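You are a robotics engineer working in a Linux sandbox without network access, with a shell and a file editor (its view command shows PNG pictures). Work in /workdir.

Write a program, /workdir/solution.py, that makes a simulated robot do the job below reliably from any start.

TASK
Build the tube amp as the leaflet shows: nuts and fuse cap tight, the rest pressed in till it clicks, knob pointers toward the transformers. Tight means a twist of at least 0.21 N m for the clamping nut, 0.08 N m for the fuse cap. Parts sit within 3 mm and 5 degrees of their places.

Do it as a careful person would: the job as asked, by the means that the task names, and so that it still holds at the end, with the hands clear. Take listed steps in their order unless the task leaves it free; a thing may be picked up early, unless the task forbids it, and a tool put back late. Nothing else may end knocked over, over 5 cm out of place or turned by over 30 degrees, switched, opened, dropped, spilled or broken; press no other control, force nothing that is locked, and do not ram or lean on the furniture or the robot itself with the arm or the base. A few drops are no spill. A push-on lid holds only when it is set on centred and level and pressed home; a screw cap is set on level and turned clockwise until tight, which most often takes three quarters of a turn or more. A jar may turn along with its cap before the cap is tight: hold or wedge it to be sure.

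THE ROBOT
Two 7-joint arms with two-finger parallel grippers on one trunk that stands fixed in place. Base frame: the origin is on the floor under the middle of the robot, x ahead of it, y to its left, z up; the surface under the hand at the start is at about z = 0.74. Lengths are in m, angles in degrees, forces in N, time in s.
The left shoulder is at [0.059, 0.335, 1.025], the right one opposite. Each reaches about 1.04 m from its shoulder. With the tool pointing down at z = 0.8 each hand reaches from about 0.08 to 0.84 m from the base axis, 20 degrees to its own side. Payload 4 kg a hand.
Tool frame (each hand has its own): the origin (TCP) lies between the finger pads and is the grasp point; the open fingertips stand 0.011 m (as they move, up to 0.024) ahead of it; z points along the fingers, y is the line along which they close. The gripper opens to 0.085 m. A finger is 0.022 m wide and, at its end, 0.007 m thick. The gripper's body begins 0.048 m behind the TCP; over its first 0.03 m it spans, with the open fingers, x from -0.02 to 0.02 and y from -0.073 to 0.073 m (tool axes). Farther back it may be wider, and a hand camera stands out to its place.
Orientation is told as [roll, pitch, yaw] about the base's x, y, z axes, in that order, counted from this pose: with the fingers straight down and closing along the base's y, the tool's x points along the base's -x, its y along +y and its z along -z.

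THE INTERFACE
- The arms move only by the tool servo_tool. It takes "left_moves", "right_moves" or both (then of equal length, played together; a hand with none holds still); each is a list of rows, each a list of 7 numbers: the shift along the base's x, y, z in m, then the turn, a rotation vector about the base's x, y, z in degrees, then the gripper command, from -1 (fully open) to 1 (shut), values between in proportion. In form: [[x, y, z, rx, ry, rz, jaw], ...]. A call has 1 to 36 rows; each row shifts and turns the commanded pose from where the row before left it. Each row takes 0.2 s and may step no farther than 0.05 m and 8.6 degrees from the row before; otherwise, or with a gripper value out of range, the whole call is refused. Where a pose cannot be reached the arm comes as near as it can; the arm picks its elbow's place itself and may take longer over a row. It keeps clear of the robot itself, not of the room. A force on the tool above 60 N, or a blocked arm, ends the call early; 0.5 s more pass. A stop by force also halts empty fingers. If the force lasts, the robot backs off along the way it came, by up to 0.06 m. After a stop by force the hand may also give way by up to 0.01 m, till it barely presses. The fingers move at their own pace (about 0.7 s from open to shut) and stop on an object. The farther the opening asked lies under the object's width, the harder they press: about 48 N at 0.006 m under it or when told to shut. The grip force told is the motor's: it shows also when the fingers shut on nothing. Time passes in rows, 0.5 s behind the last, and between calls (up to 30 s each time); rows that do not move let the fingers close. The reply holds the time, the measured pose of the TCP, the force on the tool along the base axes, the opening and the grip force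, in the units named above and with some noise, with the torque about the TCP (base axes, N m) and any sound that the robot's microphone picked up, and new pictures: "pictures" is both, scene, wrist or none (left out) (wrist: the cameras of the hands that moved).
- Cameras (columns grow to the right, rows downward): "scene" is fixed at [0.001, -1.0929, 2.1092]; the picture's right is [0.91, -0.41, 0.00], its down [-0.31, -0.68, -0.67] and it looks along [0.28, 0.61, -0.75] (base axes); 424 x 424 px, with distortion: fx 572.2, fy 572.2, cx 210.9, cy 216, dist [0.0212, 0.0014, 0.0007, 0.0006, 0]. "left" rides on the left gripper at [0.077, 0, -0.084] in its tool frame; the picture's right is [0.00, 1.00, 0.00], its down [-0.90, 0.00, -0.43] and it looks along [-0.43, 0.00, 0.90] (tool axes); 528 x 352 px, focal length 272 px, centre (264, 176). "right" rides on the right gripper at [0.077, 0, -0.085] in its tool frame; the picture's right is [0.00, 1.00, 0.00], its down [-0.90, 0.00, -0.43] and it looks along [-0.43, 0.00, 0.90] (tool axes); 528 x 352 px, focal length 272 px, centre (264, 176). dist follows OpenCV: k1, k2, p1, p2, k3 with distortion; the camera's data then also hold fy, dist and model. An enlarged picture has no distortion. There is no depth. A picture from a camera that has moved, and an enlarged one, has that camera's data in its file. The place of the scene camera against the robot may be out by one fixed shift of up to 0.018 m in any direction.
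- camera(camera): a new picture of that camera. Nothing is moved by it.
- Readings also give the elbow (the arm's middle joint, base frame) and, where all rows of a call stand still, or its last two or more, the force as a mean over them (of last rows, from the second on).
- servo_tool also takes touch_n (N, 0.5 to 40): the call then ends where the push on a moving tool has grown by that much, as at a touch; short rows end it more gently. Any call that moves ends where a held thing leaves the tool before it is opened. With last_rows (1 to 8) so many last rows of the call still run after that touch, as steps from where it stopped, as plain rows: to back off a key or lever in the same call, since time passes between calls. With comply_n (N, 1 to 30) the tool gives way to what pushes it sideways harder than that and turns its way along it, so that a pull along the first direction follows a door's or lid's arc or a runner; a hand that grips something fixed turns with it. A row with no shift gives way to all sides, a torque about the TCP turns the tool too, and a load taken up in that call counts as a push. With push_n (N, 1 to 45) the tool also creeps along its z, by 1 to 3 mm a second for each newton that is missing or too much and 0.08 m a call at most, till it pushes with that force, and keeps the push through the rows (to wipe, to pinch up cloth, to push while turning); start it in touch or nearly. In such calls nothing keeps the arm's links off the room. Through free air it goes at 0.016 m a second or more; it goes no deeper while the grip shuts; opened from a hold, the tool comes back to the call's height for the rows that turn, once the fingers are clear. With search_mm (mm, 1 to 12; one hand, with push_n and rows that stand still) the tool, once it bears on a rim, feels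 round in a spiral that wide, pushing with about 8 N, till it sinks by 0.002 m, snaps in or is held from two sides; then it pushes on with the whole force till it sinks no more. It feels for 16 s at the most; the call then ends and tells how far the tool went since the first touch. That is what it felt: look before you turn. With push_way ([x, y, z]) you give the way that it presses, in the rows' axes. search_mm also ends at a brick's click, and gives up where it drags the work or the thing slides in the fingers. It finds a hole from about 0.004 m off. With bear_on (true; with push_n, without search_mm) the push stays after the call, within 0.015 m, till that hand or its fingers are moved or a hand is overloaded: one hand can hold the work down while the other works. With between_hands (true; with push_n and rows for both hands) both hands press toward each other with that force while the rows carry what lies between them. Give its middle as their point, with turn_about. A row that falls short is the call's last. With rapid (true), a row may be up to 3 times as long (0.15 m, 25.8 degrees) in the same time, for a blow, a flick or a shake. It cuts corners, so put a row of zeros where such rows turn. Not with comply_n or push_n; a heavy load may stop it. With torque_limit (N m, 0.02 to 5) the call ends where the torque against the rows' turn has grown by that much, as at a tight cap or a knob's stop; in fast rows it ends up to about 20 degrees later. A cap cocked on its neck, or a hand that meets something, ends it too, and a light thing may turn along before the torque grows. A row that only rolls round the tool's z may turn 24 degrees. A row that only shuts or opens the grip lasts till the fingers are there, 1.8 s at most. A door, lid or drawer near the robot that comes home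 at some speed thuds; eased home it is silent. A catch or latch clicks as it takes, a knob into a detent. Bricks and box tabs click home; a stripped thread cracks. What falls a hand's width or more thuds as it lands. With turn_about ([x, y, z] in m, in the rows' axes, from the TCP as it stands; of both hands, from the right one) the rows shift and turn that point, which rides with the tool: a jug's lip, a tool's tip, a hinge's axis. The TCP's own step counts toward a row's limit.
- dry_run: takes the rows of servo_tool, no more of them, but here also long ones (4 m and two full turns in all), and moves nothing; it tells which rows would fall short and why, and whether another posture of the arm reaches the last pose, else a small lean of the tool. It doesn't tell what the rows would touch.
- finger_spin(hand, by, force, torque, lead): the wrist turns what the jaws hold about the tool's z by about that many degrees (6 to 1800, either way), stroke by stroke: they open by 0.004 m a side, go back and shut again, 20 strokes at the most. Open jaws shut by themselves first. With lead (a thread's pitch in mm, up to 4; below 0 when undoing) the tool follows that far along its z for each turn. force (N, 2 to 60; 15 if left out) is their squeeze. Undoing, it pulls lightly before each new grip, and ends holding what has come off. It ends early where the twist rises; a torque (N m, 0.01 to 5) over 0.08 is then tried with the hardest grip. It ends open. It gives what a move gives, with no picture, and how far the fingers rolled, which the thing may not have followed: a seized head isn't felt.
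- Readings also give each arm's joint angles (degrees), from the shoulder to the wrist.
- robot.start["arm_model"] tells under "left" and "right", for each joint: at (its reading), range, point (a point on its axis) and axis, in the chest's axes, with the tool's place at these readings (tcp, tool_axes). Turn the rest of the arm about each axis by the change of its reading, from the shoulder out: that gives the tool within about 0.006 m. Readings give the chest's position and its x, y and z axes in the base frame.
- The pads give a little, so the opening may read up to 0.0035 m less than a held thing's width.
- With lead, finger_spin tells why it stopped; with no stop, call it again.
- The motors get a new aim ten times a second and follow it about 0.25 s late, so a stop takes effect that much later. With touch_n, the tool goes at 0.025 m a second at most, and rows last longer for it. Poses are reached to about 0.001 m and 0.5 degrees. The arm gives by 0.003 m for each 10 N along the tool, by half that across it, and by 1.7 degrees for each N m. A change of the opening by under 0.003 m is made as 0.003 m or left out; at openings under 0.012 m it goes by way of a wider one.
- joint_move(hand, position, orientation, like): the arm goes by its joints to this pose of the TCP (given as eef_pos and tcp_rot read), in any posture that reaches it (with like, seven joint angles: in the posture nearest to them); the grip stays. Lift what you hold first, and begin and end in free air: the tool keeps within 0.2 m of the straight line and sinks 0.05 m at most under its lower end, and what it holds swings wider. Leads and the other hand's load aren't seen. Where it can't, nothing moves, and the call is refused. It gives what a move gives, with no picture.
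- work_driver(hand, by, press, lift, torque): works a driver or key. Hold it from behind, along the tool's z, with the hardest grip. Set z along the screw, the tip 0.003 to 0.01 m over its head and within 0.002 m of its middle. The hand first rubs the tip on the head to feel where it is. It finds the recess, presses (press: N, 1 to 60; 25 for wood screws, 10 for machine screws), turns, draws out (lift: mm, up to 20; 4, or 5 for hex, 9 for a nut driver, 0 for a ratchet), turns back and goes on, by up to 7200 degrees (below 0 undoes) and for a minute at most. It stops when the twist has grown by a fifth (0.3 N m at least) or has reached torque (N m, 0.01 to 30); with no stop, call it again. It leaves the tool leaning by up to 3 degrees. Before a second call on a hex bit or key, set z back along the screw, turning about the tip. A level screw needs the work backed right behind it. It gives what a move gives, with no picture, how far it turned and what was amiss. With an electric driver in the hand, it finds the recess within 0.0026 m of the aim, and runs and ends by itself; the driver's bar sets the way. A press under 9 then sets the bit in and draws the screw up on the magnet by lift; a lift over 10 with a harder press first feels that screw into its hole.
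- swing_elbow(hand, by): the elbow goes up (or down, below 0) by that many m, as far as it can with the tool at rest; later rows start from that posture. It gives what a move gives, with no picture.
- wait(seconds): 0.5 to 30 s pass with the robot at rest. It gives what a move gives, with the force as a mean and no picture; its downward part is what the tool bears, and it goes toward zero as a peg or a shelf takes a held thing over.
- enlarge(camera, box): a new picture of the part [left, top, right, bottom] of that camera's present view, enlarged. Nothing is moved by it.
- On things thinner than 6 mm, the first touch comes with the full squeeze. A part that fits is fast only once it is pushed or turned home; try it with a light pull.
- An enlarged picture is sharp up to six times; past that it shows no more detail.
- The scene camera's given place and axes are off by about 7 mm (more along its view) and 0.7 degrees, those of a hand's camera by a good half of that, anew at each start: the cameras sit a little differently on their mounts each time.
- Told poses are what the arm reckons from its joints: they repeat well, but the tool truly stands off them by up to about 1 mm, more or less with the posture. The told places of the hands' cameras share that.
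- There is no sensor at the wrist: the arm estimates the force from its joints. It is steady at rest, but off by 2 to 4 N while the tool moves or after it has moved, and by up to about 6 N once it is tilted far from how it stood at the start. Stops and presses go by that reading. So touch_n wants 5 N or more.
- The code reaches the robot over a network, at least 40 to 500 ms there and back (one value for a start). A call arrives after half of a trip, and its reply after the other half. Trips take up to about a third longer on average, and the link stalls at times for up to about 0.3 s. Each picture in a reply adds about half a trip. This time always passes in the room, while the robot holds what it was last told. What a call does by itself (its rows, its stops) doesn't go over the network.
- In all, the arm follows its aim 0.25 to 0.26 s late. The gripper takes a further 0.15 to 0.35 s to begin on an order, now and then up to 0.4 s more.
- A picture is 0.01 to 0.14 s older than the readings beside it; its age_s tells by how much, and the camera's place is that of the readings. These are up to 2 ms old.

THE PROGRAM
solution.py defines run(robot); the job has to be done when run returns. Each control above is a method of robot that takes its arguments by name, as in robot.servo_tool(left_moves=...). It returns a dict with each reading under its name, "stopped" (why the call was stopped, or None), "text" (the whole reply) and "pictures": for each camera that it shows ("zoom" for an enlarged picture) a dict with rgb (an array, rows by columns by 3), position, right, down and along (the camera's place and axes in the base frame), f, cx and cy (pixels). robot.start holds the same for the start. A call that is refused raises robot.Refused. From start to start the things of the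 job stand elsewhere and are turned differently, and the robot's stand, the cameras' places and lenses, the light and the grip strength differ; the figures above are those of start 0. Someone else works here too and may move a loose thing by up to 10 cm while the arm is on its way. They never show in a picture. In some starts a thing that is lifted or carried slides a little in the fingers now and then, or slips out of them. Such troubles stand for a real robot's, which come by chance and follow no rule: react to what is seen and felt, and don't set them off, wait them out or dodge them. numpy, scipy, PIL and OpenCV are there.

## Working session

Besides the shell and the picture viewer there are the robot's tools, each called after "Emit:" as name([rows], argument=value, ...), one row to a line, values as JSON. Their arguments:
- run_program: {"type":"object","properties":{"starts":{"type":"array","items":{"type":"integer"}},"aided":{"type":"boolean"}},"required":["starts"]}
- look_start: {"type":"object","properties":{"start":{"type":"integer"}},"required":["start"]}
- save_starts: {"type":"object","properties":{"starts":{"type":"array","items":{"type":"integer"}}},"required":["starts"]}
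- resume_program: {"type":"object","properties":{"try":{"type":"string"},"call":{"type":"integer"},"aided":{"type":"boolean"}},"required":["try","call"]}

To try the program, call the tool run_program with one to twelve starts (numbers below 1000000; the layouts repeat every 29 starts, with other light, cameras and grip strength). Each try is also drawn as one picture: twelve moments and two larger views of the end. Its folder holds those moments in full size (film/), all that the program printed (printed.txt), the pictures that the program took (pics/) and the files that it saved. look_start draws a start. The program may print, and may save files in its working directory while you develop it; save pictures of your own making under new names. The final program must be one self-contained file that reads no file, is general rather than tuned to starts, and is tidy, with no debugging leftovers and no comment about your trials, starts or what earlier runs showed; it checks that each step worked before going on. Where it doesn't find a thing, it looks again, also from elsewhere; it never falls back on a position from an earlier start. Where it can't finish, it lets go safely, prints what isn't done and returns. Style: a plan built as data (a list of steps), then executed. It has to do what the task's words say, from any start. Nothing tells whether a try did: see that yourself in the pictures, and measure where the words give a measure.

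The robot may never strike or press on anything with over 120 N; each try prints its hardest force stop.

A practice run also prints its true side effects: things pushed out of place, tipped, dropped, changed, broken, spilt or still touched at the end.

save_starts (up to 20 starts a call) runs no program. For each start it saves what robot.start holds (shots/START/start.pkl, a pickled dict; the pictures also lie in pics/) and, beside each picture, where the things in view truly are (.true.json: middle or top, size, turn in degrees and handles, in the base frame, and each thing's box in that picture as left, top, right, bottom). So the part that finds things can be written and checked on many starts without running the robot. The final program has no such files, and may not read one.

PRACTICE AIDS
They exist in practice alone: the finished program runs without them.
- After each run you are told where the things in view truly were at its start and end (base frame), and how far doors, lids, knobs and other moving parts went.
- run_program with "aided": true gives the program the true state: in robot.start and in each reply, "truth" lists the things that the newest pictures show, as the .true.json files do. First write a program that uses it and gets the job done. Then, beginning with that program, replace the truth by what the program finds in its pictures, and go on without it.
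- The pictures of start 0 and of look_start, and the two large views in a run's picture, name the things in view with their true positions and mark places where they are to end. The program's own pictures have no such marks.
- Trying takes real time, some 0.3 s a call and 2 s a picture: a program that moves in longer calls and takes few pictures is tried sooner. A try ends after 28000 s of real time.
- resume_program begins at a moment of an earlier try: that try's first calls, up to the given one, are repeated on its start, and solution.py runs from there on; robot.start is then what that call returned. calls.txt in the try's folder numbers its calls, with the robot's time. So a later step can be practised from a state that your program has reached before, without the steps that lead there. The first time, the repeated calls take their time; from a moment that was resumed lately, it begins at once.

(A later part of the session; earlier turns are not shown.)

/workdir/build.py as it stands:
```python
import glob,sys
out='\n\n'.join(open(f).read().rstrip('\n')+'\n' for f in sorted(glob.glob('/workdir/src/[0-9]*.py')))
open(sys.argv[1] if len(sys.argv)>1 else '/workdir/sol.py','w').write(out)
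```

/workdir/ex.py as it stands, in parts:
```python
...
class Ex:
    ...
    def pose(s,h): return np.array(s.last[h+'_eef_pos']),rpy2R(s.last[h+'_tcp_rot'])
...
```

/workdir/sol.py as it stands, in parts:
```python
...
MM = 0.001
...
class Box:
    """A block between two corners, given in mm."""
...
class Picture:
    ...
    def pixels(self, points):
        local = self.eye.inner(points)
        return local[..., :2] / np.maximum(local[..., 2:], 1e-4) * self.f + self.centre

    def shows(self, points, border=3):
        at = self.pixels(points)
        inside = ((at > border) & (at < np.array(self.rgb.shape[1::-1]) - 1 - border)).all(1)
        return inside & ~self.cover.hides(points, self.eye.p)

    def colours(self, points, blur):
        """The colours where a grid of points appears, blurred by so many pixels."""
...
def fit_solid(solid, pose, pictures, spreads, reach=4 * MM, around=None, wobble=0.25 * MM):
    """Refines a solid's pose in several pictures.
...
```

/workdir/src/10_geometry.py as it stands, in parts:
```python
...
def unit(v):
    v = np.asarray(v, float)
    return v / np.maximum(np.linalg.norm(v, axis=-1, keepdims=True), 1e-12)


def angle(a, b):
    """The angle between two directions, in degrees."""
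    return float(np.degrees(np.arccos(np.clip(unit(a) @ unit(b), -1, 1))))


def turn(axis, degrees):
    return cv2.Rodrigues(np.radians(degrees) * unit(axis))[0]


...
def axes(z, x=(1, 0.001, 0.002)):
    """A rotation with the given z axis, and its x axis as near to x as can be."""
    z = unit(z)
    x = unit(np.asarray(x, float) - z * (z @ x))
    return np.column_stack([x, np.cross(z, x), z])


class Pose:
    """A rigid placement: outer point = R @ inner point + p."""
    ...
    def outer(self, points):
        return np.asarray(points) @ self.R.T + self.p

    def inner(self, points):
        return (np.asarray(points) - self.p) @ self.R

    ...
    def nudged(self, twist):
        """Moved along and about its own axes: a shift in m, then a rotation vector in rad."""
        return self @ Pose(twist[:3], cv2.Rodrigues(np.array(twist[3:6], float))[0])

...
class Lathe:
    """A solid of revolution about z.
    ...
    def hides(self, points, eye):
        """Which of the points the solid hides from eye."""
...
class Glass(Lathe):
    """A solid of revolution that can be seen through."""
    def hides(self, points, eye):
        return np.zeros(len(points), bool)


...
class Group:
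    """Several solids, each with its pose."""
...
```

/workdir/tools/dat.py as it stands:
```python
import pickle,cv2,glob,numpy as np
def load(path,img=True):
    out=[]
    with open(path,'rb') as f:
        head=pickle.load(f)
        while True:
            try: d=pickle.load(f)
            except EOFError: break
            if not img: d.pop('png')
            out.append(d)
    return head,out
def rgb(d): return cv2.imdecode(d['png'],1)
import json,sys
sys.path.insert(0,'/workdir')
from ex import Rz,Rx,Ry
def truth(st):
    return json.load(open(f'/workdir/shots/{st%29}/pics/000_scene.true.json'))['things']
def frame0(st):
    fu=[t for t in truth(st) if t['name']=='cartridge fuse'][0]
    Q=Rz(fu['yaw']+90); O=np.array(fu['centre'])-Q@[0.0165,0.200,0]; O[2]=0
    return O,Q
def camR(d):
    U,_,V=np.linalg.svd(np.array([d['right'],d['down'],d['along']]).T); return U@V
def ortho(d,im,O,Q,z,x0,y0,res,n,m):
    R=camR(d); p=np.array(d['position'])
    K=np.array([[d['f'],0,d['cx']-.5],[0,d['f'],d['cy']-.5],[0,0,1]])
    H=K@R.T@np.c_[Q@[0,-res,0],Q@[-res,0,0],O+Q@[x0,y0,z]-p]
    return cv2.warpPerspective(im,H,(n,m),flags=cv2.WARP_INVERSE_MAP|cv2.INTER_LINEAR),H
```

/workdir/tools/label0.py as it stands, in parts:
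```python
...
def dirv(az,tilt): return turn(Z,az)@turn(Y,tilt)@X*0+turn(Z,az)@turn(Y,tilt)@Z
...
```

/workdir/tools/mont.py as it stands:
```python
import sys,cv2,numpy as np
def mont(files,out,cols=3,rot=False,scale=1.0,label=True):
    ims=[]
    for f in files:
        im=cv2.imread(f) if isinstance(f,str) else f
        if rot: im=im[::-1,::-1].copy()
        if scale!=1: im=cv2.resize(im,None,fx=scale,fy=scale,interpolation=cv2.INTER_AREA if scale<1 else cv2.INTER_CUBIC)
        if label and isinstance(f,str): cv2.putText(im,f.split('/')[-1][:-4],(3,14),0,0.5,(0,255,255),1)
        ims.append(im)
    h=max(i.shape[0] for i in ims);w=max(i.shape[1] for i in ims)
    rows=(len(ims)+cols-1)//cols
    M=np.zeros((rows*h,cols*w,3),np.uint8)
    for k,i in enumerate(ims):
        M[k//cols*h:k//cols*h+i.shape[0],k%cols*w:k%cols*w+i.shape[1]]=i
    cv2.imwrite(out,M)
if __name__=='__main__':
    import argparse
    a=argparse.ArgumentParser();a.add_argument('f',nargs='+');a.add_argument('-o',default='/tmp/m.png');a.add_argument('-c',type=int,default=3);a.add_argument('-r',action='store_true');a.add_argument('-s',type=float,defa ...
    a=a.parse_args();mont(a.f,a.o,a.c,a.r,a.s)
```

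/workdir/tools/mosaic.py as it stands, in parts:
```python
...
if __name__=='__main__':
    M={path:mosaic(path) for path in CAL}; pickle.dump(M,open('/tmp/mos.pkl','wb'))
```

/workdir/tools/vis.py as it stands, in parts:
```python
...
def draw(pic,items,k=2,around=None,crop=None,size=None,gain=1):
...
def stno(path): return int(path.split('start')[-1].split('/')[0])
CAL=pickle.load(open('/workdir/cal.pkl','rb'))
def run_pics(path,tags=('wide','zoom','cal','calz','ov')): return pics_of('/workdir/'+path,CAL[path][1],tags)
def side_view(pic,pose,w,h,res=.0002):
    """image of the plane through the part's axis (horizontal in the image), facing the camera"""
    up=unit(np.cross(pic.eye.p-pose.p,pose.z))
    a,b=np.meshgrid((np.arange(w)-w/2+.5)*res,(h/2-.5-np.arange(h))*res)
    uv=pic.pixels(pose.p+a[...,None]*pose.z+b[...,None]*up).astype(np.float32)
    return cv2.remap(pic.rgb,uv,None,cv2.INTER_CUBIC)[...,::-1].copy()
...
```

```bash
cd /workdir && cat > src/40_parts.py <<'E'
# ---------------------------------------------------------------- the parts and the bench

def solids(*shapes):
    return Group((shape, Pose()) for shape in shapes)


def cylinder(radius, low, high, make=Lathe):
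    return make((0, low), (radius, low), (radius, high), (0, high))


def place(x, y, z=0.0):
    """A pose at a point given in mm."""
    return Pose(np.array([x, y, z]) * MM)


@dataclass(eq=False)
class Kind:
    """A kind of part. Its frame lies in its middle, with z up when it is mounted."""
    name: str
    body: object
    look: object = None
    symmetry: int = 0       # how many turns about z look alike; 0 for a round part

    def __post_init__(self):
        self.look = self.look or self.body


TRANSFORMER = Kind("ring transformer", Lathe(
    (8.7, 0), (8.7, -10.3), (10.8, -13.2), (22.8, -13.2), (26.8, -8.8), (26.8, -5), (26.8, 5),
    (26.8, 8.8), (22.8, 13.2), (10.8, 13.2), (8.7, 10.3), (8.7, 0)))
FUSE = Kind("fuse", Lathe((0, -16), (3, -16), (3, -10.2), (3, 10.2), (3, 16), (0, 16)))
NUT = Kind("clamping nut", Lathe(
    (3.1, 0), (3.1, -7.9), (13.4, -7.9), (13.4, -3.8), (14.7, -2.6), (14.7, 6.9), (13.9, 7.9),
    (3.1, 7.9), (3.1, 0)))
CAP = Kind("fuse cap", Lathe(
    (0, 6), (6.9, 6), (6.9, -12.9), (12.3, -12.9), (12.3, 11), (10.8, 13), (0, 13)))
CAPACITOR = Kind("can capacitor", Lathe(
    (0, -24), (12.9, -24), (13.9, -23.2), (13.9, -10.4), (13.9, 23.1), (12.9, 23.9), (11.4, 23.9),
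    (0, 23.9)))
JEWEL = Kind("lamp jewel", Lathe(
    (0, 0.5), (4.3, 0.5), (4.3, -8), (7.9, -8), (7.9, 2.4), (6.6, 5.5), (4.3, 7.5), (0, 8.2)))
LINK = Kind("bridging link", Group(
    [(Box((-5.6, -14.7, -3), (5.6, 14.7, 14.7)), Pose())]
    + [(cylinder(1.9, -14.7, -3), place(0, y)) for y in (-9.5, 9.5)]), symmetry=2)
KNOB_BODY = Lathe((0, 2), (3.1, 2), (3.1, -9.9), (13.6, -9.9), (13.6, 7.7), (11.7, 10), (0, 10))
POINTER = Box((0.2, -1.15, 9.5), (11.7, 1.15, 10.1))
KNOB = Kind("pointer knob", KNOB_BODY, solids(KNOB_BODY, POINTER), symmetry=1)
SMALL_TUBE = Kind(
    "small tube",
    Lathe((0, -27), (6, -27), (6, -20), (10.3, -20), (10.3, 18), (5.3, 25.2), (0, 27)),
    solids(Glass((5, -19.4), (10.1, -19.4), (10.1, 18), (8, 22.2), (5.4, 25), (0, 27.2)),
           Lathe((0, -8.3), (7.5, -8.2), (6.2, -7.8), (6.2, 10.2), (7.5, 10.6), (0, 10.7)),
           Lathe((0, 18), (10, 18), (5.3, 25.1), (0, 25.2)), cylinder(5.7, -26.3, -19.9, Glass)))
SHIELD = Kind("tube shield", Lathe(
    (5, 28.4), (12.6, 28.4), (12.6, -29.3), (13.8, -29.3), (13.8, 29.3), (5, 29.3), (5, 28.4)))
POWER_TUBE = Kind(
    "power tube",
    Lathe((0, -41.5), (9.3, -41.5), (9.3, -31.5), (14.9, -31.5), (14.9, -14.7), (14.5, -14),
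          (14.5, 31.3), (10.7, 38.6), (4.2, 41.4), (0, 41.6)),
    solids(Glass((14.4, -14.5), (14.4, 31.3), (10.7, 38.6), (4.2, 41.4), (0, 41.7)),
           cylinder(14.8, -31.4, -14.6), cylinder(8.7, -40.8, -31.6, Glass),
           Lathe((0, -5), (11, -4.9), (8.7, -4.5), (8.7, 24.4), (11, 24.8), (0, 24.9)),
           Lathe((0, 31.3), (14.2, 31.3), (10.7, 38.5), (0, 38.6))))
RECTIFIER = Kind(
    "rectifier tube",
    Lathe((0, -48), (9.3, -48), (9.3, -38), (14.9, -38), (14.9, -21.3), (14.1, -20.5), (19.1, 10.5),
          (15.8, 26.8), (9.8, 45), (4.4, 47.8), (0, 48)),
    solids(Glass((14, -21), (19.1, 10.5), (15.8, 26.8), (9.8, 45), (4.4, 47.8), (0, 48.1)),
           cylinder(14.8, -38.1, -21.3), cylinder(8.7, -47.4, -38.2, Glass),
           Lathe((0, -2.5), (11.9, -2.4), (9.4, -2), (9.4, 22), (11.9, 22.4), (0, 22.5)),
           Lathe((0, 37), (10, 37), (6.7, 45.3), (0, 45.4))))
KINDS = [TRANSFORMER, FUSE, NUT, CAP, CAPACITOR, JEWEL, LINK, KNOB, SMALL_TUBE, SHIELD, POWER_TUBE,
         RECTIFIER]


def socket(radius, height, bore, disc):
    return Lathe((0, -1), (radius, -1), (radius, height), (bore, height), (bore, -0.3),
                 (disc, -0.3), (0, -0.3))


def pair(x, y):
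    return [place(x, y), place(x, -y)]


# The chassis frame lies in the middle of its top plate: x toward the transformers, y to the left.
STUDS, CAN_RINGS, OCTALS = pair(50, 105), pair(56, 45), pair(-4, 66)
NOVALS, SHAFTS = pair(-56, 47), pair(-54, 112)
HOLDER, MIDDLE_OCTAL, LAMP_POST, LINK_JACK = place(60, 0), place(-2, 0), place(-60, 0), place(-6, -116)
CHASSIS = Group(
    [(shape, pose) for shape, poses in [
        (Lathe((0, 0), (8.2, 0), (8.2, 11.7), (2.9, 16.3), (2.9, 36.6), (0, 36.6)), STUDS),
        (socket(17.2, 9.8, 15.4, 10.3), CAN_RINGS),
        (socket(16.3, 10.4, 11.1, 7.1), OCTALS + [MIDDLE_OCTAL]),
        (socket(10.9, 6.9, 6.6, 4.7), NOVALS),
        (Lathe((0, 0), (6.8, 0), (6.8, 16.9), (3.4, 16.9), (3.4, 1), (0, 1)), [HOLDER]),
        (cylinder(2.9, 0, 11.6), SHAFTS),
        (cylinder(4.2, 0, 7.2), [LAMP_POST]),
        (Box((-7.3, -16.8, 0), (7.3, 16.8, 11.6)), [LINK_JACK]),
        (cylinder(2.3, 11.5, 11.7), [LINK_JACK @ hole for hole in pair(0, 9.5)]),
        (Box((-82, -136.9, -2), (82, 136.9, 0)), [Pose()]),
        (Box((-89.4, -144.2, -45), (89.4, 144.2, -2)), [Pose()])] for pose in poses])
MAT = Box((-190, -360, -60), (130, 360, -48))
RACKS = [Box((0, 174.6, -48), (30, 349.2, -36.3)), Box((69, 174.6, -48), (111, 349.2, -36.3)),
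         Box((3, -250, -48), (27, -200, -36.3))]
CLEATS = [Box((-103, -45, -48), (103, 45, -40)), Box((-30, -158, -48), (30, 158, -40))]
TABLE = Box((-240, -900, -100), (600, 900, -60))
E
sed -i 's/return Lathe((0, -1), (radius, -1), (radius, height)/return Lathe((0, -0.6), (radius, -0.1), (radius, height)/' src/40_parts.py
python3 build.py; python3 - <<'E'
import sys;sys.path.insert(0,'tools')
from vis import *
ims=[]
for path in [p for p in CAL if stno(p) in (12,20,16)]:
    C=CAL[path][0];P=run_pics(path,('wide','cal','ov'))
    T=C.outer([[.28,.2,.07],[.28,-.2,.07],[.2,.2,-.05],[.2,-.2,-.05],[.33,0,.18],[.33,.2,.18],[.33,-.2,.18],[.2,0,-.05]])
    P.sort(key=lambda p:-p.shows(T).sum()); ims+=[p.rgb[...,::-1] for p in P[:2]]
ims+=[cv2.resize(cv2.imread(f'shots/{s}/pics/000_scene.png')[60:260,120:420],(528,352),interpolation=cv2.INTER_CUBIC) for s in (3,12,20)]
mont(ims,'/tmp/m.png',3)
E
grep -l leaflet runs/*/*/*.json runs/*/*.txt shots/*/pics/*.json | head -3
```

```text
(no output)
```

View /tmp/m.png

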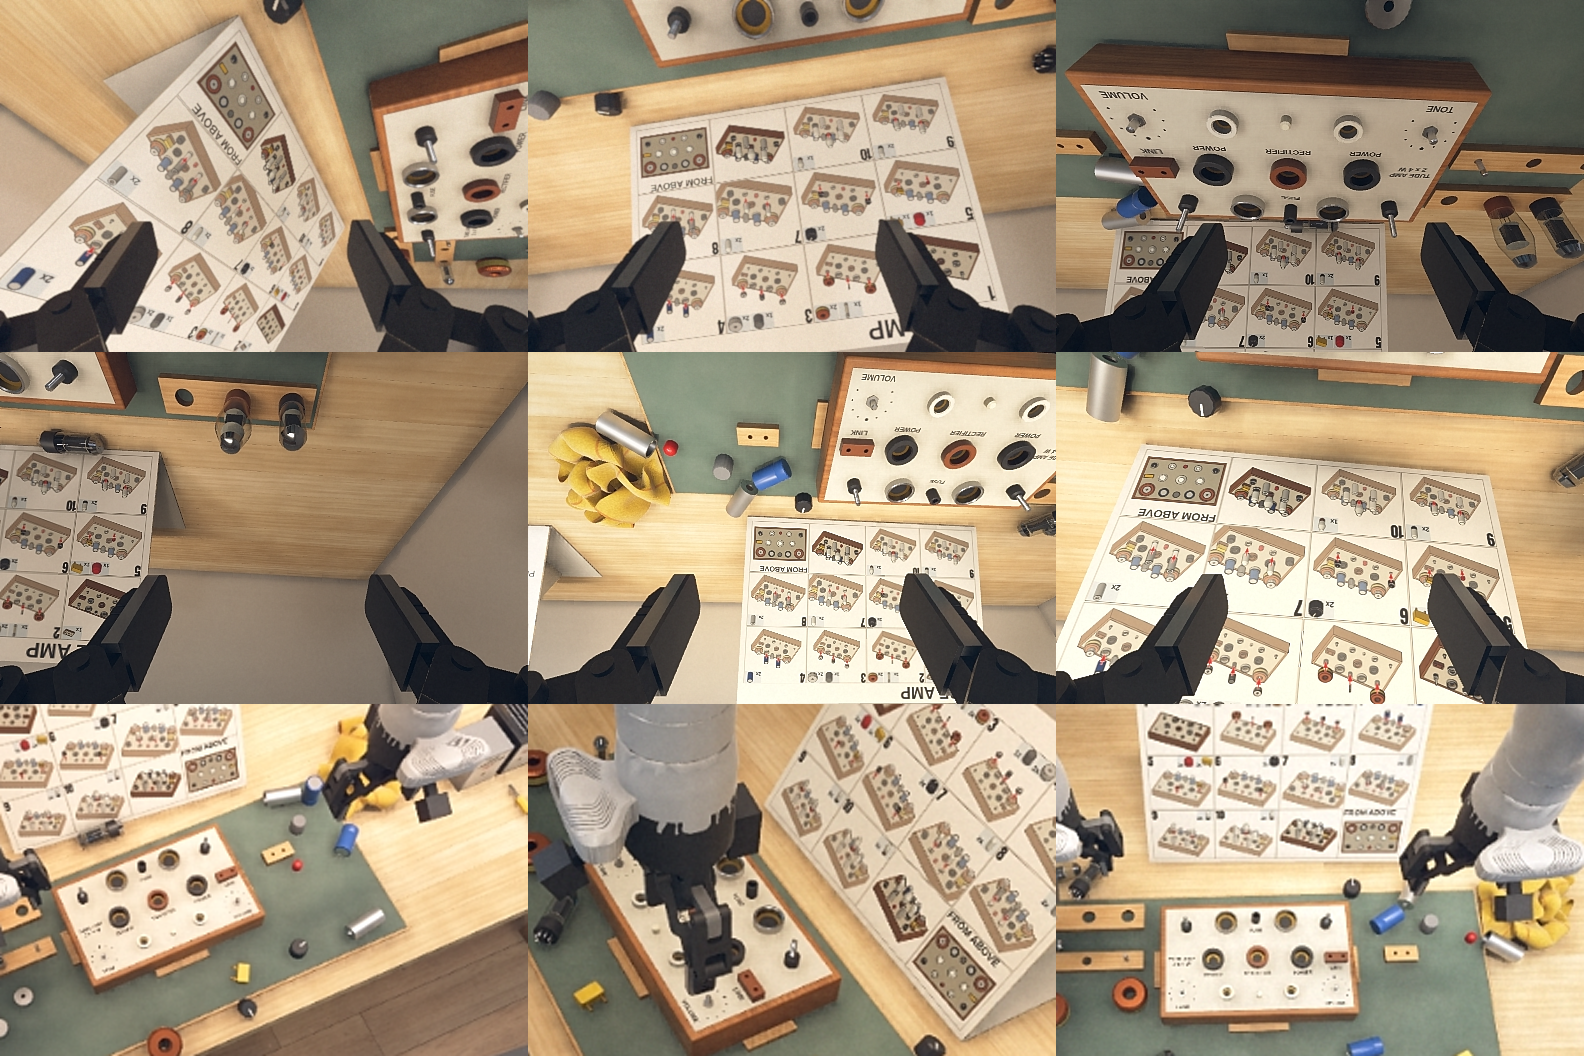

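```bash
cd /workdir && cat > tools/leaf0.py <<'E'
from vis import *
path=[p for p in CAL if stno(p)==22][0];C=CAL[path][0];P=run_pics(path,('wide','cal','ov'))
L=Pose([.788,-.078,.74],turn(Z,-5));print(C.inner(L.p))
T=L.outer([[0,.2,.13],[0,-.2,.13],[-.08,.2,0],[-.08,-.2,0],[.06,0,.25],[.06,.2,.25],[.06,-.2,.25],[-.08,0,0]])
P.sort(key=lambda p:-p.shows(T).sum())
best=[]
for sl in range(20,42,2):
  for x0 in np.arange(-.10,-.05,.003):
    F=L@Pose([x0,0,0],turn(Y,sl)); a,b=np.meshgrid(np.arange(.15,-.15,-.002),np.arange(.2,0.01,-.002));W=F.outer(np.stack([0*a,a,b],-1))
    I=[];Mk=[]
    for p in P[:6]:
        g=cv2.remap(p.rgb,p.pixels(W).astype(np.float32),None,cv2.INTER_LINEAR).mean(2);g=g/cv2.GaussianBlur(g+1,(0,0),5)-1
        I.append(g);Mk.append(p.shows(W.reshape(-1,3)).reshape(a.shape))
    I=np.array(I)*Mk; best.append((((I.sum(0)**2-(I**2).sum(0)).sum())/(I**2).sum(),sl,x0))
best.sort(reverse=True);print(best[:6]);_,sl,x0=best[0]
F=L@Pose([x0,0,0],turn(Y,sl)); a,b=np.meshgrid(np.arange(.26,-.26,-.001),np.arange(.36,-.03,-.001));W=F.outer(np.stack([0*a,a,b],-1))
ims=[]
for p in P[:4]:
    im=cv2.resize(cv2.remap(p.rgb,p.pixels(W).astype(np.float32),None,cv2.INTER_LINEAR)[...,::-1],None,fx=1.5,fy=1.5)
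    for y in range(-250,251,50): cv2.putText(im,f'|{y}',(int((260-y)*1.5)-2,575),0,.4,(0,0,255),1)
    for z in range(0,351,50): cv2.putText(im,f'_{z}',(0,int((360-z)*1.5)-2),0,.4,(0,0,255),1)
    ims.append(im)
mont(ims,'/tmp/m.png',2)
E
python3 tools/leaf0.py
```

```text
[ 0.29869436  0.00651051 -0.0593962 ]
[(np.float64(2.7347708397506327), 30, np.float64(-0.1)), (np.float64(2.357383796316059), 28, np.float64(-0.097)), (np.float64(2.1229711835448386), 30, np.float64(-0.097)), (np.float64(2.0877512409127745), 32, np.float64(-0.1)), (np.float64(2.075503746690636), 28, np.float64(-0.094)), (np.float64(1.9559977121563117), 26, np.float64(-0.094))]
```

View /tmp/m.png

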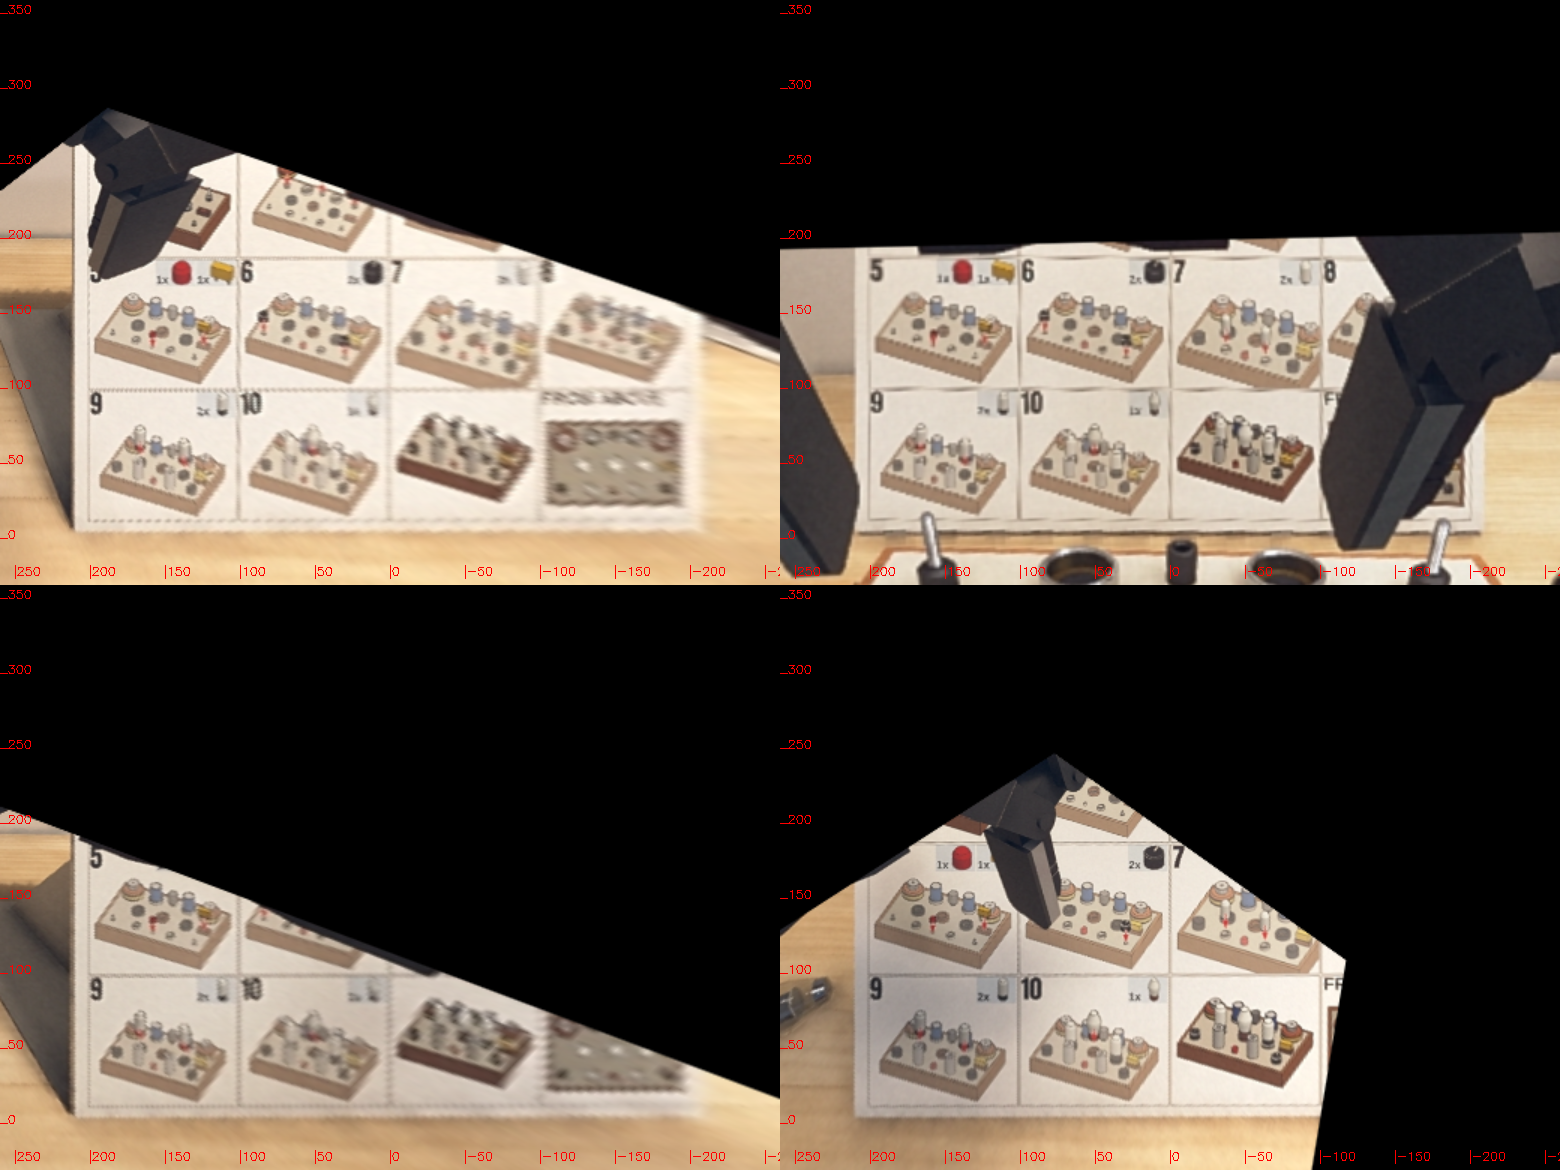

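```bash
cd /workdir
cat >> tools/vis.py <<'E'
KEY=dict(zip('transformer fuse nut cap capacitor jewel link knob small shield power rectifier'.split(),KINDS))
def pick(P,c,around,n=8,margin=20):
    V=[p for p in P if p.shows(c[None],margin)[0] and not around.hides(c[None]+Z*.005,p.eye.p)[0] and angle(p.eye.p-c,Z)<62]
    out=[]
    while V and len(out)<n:
        sc=[np.linalg.norm(p.eye.p-c)/p.f/MM*(1+2*sum(np.exp(-(angle(p.eye.p-c,o.eye.p-c)/20)**2) for o in out)) for p in V]
        out.append(V.pop(int(np.argmin(sc))))
    return out
E
cat > tools/label2.py <<'E'
from vis import *
L={**pickle.load(open('/tmp/lab0.pkl','rb')),**pickle.load(open('/tmp/lab1.pkl','rb'))};OUT={}
for path in list(CAL)[int(sys.argv[1])::2]:
    st=stno(path);P=run_pics(path);C=CAL[path][0];items=L[path]
    for o in items:
        around=Group([(CHASSIS,C)]+[(r,C) for r in RACKS]+[(KEY[q['k']].body,q['pose']) for q in items if q is not o])
        K=KEY[o['k']];V=pick(P,o['pose'].p,Group([(CHASSIS,C)]),10);p=o['pose'];H=[p]
        if o['k']=='link': H=[p.nudged([0,0,-.0007,0,0,0])]
        elif o['k']=='knob': H=[p@Pose(R=turn(Z,a)) for a in range(0,360,15)]
        if o['k'] in('shield','capacitor','small','nut') and abs(p.z[2])<.5: H.append(p@Pose(R=turn(X,180)))
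        F=sorted([fit_solid(K.look,h,V,[1,1,1,3,3,6 if K.symmetry else .01],reach=.002,around=around) for h in H],key=lambda f:-f.support) if o['k']!='knob' else None
        if F is None:
            f=fit_solid(K.body,p,V,[1,1,1,3,3,.01],reach=.002,around=around)
            def white(a):
                q=(f.pose@Pose(R=turn(Z,a))).outer(np.c_[np.linspace(3,10,8),np.zeros(8),np.full(8,10)]*MM)
                return np.mean([np.log(v.colours(q[:,None],0).mean()+5) for v in V if (v.eye.p-q[0])@f.pose.z>.03 and v.shows(q).all()] or [0])
            a=max(range(0,360,5),key=white); F=[fit_solid(K.look,f.pose@Pose(R=turn(Z,a)),V,[.5,.5,.5,1,1,4],reach=.0012,around=around)]
        o['flip']=angle(F[0].pose.z,p.z)>90;o['pose']=F[0].pose;o['sup']=F[0].support;o['alt']=F[-1].support if len(F)>1 else 0
        t=o['t']; dev=np.linalg.norm(o['pose'].p-t['centre'])*1e3 if t else 0; dt=abs(angle(o['pose'].z,Z)-t.get('tilt',0)) if t else 0
        if dev>1.8 or dt>3.5 or o['sup']<.36 or o['flip']: print(st,o['k'],f"dev {dev:.1f} dtilt {dt:.0f} sup {o['sup']:.2f} flip {o['flip']}",t and t.get('tilt'),flush=True)
    OUT[path]=items
pickle.dump(OUT,open(f'/tmp/labb{sys.argv[1]}.pkl','wb'))
E
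export OMP_NUM_THREADS=1 OPENBLAS_NUM_THREADS=1; time (python3 tools/label2.py 0 > /tmp/l0.txt 2>&1 & python3 tools/label2.py 1 > /tmp/l1.txt 2>&1; wait); cat /tmp/l0.txt /tmp/l1.txt | sort -n
```

```text
2 shield dev 1.9 dtilt 0 sup 0.56 flip False 91
2 shield dev 2.1 dtilt 1 sup 0.61 flip False 89
4 rectifier dev 1.0 dtilt 1 sup 0.16 flip False 85
5 shield dev 0.7 dtilt 0 sup 0.44 flip True 90
6 capacitor dev 1.9 dtilt 0 sup 0.69 flip False 91
7 rectifier dev 1.3 dtilt 0 sup 0.20 flip False 85
7 shield dev 0.7 dtilt 0 sup 0.63 flip True 91
7 small dev 1.4 dtilt 1 sup 0.30 flip False 91
8 link dev 0.0 dtilt 0 sup 0.21 flip False None
9 shield dev 0.4 dtilt 0 sup 0.63 flip True 90
10 shield dev 0.6 dtilt 0 sup 0.52 flip True 90
11 nut dev 1.8 dtilt 1 sup 0.49 flip False 38
11 power dev 1.6 dtilt 1 sup 0.36 flip False 90
11 transformer dev 1.9 dtilt 0 sup 0.55 flip False 25
13 shield dev 1.7 dtilt 0 sup 0.65 flip True 89
14 nut dev 2.4 dtilt 1 sup 0.46 flip False 0
17 rectifier dev 0.7 dtilt 2 sup 0.27 flip False 86
18 fuse dev 1.8 dtilt 2 sup 0.52 flip False 0
18 small dev 1.8 dtilt 0 sup 0.57 flip False 91
20 shield dev 0.7 dtilt 28 sup 0.56 flip True 104
20 small dev 1.9 dtilt 2 sup 0.47 flip False 90
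20 transformer dev 1.8 dtilt 0 sup 0.65 flip False 0
21 capacitor dev 1.9 dtilt 0 sup 0.54 flip False 90
22 power dev 0.5 dtilt 0 sup 0.21 flip False 90
23 shield dev 2.3 dtilt 0 sup 0.50 flip False 90
28 link dev 0.0 dtilt 0 sup 0.30 flip False None
28 power dev 1.9 dtilt 0 sup 0.57 flip False 92
28 power dev 2.1 dtilt 0 sup 0.58 flip False 0
28 rectifier dev 2.4 dtilt 0 sup 0.46 flip False 86
28 small dev 1.8 dtilt 1 sup 0.50 flip False 91
28 small dev 2.1 dtilt 0 sup 0.56 flip False 91
28 transformer dev 1.8 dtilt 0 sup 0.67 flip False 0
real	1m8.756s
user	2m14.864s
sys	0m0.941s
```

```bash
cd /workdir && cat > tools/label3.py <<'E'
from vis import *
L={**pickle.load(open('/tmp/labb0.pkl','rb')),**pickle.load(open('/tmp/labb1.pkl','rb'))};L={p:L[p] for p in CAL}
ims=[];bad=[]
for path in CAL:
    st=stno(path);P=run_pics(path);C=CAL[path][0];items=L[path]
    for j,o in enumerate([o for o in items if o['k']=='shield']):
        around=Group([(CHASSIS,C)]+[(KEY[q['k']].body,q['pose']) for q in items if q is not o]);row=[]
        for s in (1,-1):
            e=o['pose'].p+o['pose'].z*s*.03
            V=[p for p in P if p.shows(e[None],8)[0] and not around.hides(e[None],p.eye.p)[0]]
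            p=max(V,key=lambda p:min(.7,unit(p.eye.p-e)@o['pose'].z*s)-.15*np.linalg.norm(p.eye.p-e)/p.f/MM)
            row.append(draw(p,[],crop=(e,.02),size=78,gain=min(2.2,130/p.rgb.mean())))
        im=np.hstack(row+[np.zeros((78,4,3),np.uint8)]);cv2.putText(im,f'{st}.{j}',(1,10),0,.4,(0,0,255),1);ims.append(im)
    for o in items:
        if o['sup']<.365:
            V=pick(P,o['pose'].p,Group([(CHASSIS,C)]),2)
            for p in V: im=draw(p,[(KEY[o['k']].look,o['pose'])],crop=(o['pose'].p,.06),size=200,gain=min(2.2,130/p.rgb.mean()));cv2.putText(im,f'{st}',(1,10),0,.4,(0,0,255),1);bad.append(im)
pickle.dump(L,open('labels.pkl','wb'))
mont(ims,'/tmp/a.png',10);mont(bad,'/tmp/b.png',8)
M=pickle.load(open('/tmp/mos.pkl','rb'));path=[p for p in CAL if stno(p)==9][0];im=M[path][:,:600,::-1].copy()
for o in L[path]: q=CAL[path][0].inner(o['pose'].p);cv2.circle(im,(int((.52-q[1])*1e3),int((.3-q[0])*1e3)),3,(255,0,255),-1)
a,b=cv2.imread('/tmp/a.png'),cv2.imread('/tmp/b.png');cv2.imwrite('/tmp/m.png',np.vstack([a,b,np.pad(im,((0,0),(0,1000),(0,0)))]))
E
python3 tools/label3.py
```

```text
(no output)
```

View /tmp/m.png

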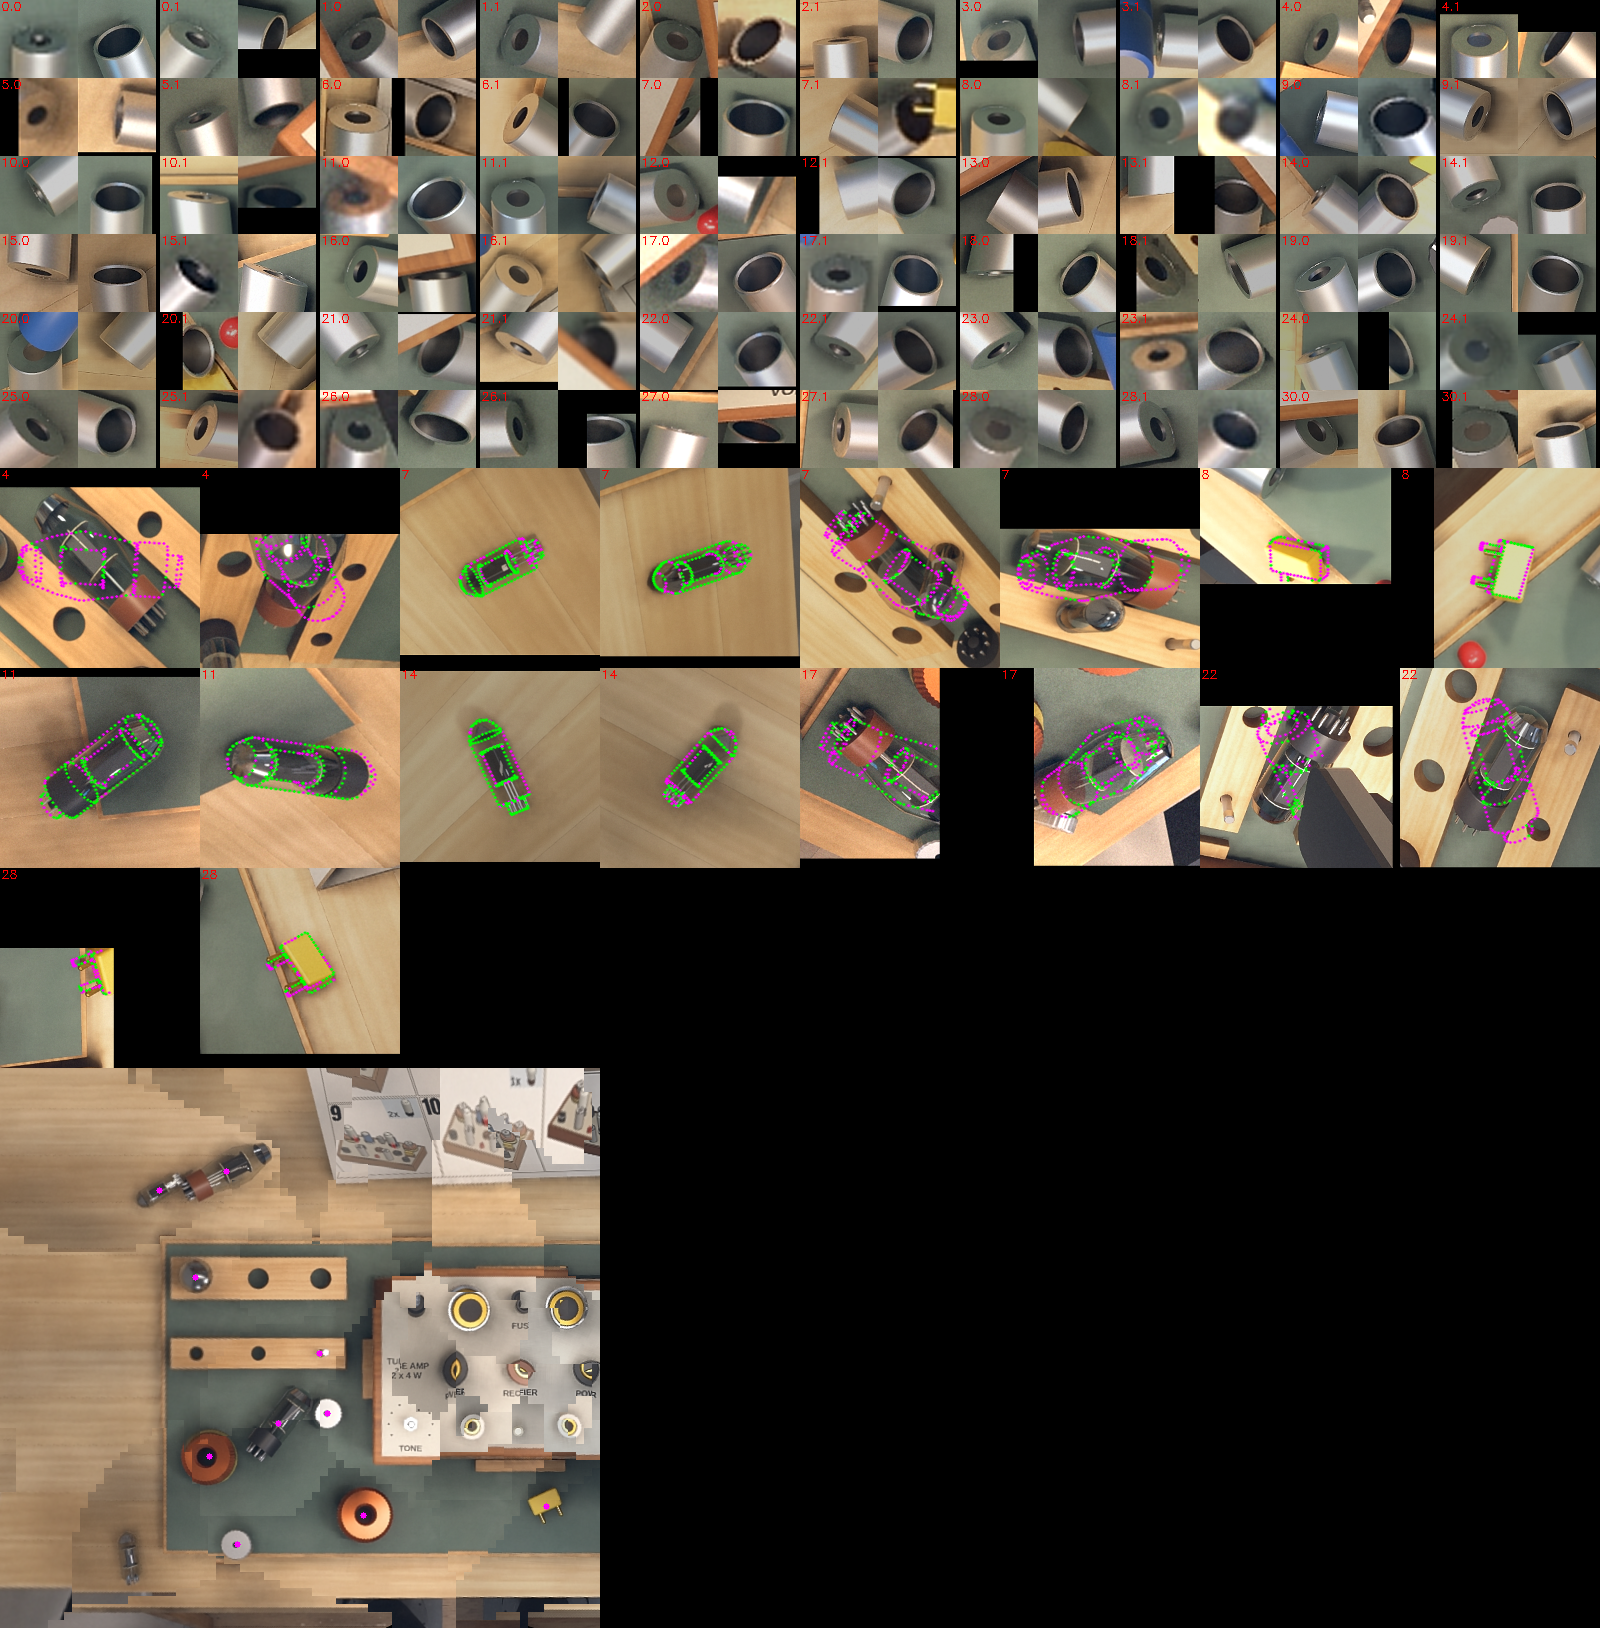

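```bash
cd /workdir && cat > tools/label4.py <<'E'
from vis import *
L=pickle.load(open('labels.pkl','rb'));dirv=lambda az,t:turn(Z,az)@turn(Y,t)@Z
sheets={k:[] for k in('capacitor','small','knob','nut','link','fix')}
for path in CAL:
    st=stno(path);P=run_pics(path);C=CAL[path][0];items=L[path];ar=Group([(CHASSIS,C)])
    if st==9: items.append(dict(k='small',pose=Pose(C.outer([-.19,.392,-.05]),axes(X,Z)),sup=0,t=None))
    if st in(15,20): o=[o for o in items if o['k']=='shield'][1];o['pose']=o['pose']@Pose(R=turn(X,180))
    for o in items:
        K=KEY[o['k']];V=pick(P,o['pose'].p,ar,8)
        if o['sup']<.305 and not (st==7 and o['k']=='small'):
            if o['k']=='link': H=[Pose(o['pose'].p+Z*dz,axes(o['pose'].z+Z*e,Z)) for e in np.arange(-.8,.9,.2) for dz in(-.004,0,.004)];s=[3,2,2,5,8,8]
            else: H=[Pose(o['t']['centre'] if o['t'] else o['pose'].p,axes(dirv(a,o['t']['tilt'] if o['t'] else 90),Z)) for a in range(0,360,8)];s=[1,1,1,5,2,.01] if o['t'] else [1,4,4,5,1,.01]
            f=max([fit_solid(K.look,h,V[:5],s,reach=.005,around=ar) for h in H],key=lambda f:f.support);f=fit_solid(K.look,f.pose,V,s,reach=.002,around=ar)
            print(st,o['k'],round(f.support,2),o['t'] and o['t']['yaw'],np.degrees(np.arctan2(*f.pose.z[1::-1])).round(),angle(f.pose.z,Z));o['pose']=f.pose;o['sup']=f.support
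        if o['k'] in sheets:
            po=o['pose'];Vs=[p for p in P if p.shows(po.p[None],25)[0] and not ar.hides(po.p[None],p.eye.p)[0]];res=lambda p:np.linalg.norm(p.eye.p-po.p)/p.f/MM
            if o['k']=='knob' and po.z[2]>.5:
                p=max(Vs,key=lambda p:unit(p.eye.p-po.p)@po.z-res(p));a,b=np.meshgrid(np.arange(-26,26)*.0006,np.arange(26,-26,-1)*.0006)
                im=cv2.remap(p.rgb,p.pixels(po.outer(np.stack([a,b,0*a+.01],-1))).astype(np.float32),None,cv2.INTER_LINEAR)[...,::-1].copy();im=np.pad(im,((0,0),(0,48),(0,0)))
            elif po.z[2]<.9 or o['k']=='link':
                p=min(Vs,key=lambda p:abs(unit(p.eye.p-po.p)@po.z)+res(p));im=side_view(p,po,100,52,.0006)
            else: continue
            im=np.clip(im*min(2.2,130/p.rgb.mean()),0,255).astype(np.uint8);cv2.putText(im,f'{st}',(1,9),0,.33,(0,0,255),1);sheets[o['k']].append(im)
pickle.dump(L,open('labels2.pkl','wb'))
mont(sum(sheets.values(),[]),'/tmp/m.png',16)
E
python3 tools/label4.py
```

```text
4 rectifier 0.39 36.0 -97.0 84.94665996730778
7 rectifier 0.41 -165.0 83.0 85.64265532924021
8 link 0.44 None 49.0 66.46135250750027
9 small 0.41 None 10.0 89.81441393200583
17 rectifier 0.46 11.0 -100.0 85.42047028503106
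22 power 0.58 -150.0 -106.0 90.40385300702563
28 link 0.55 None 16.0 109.35134913137642
```

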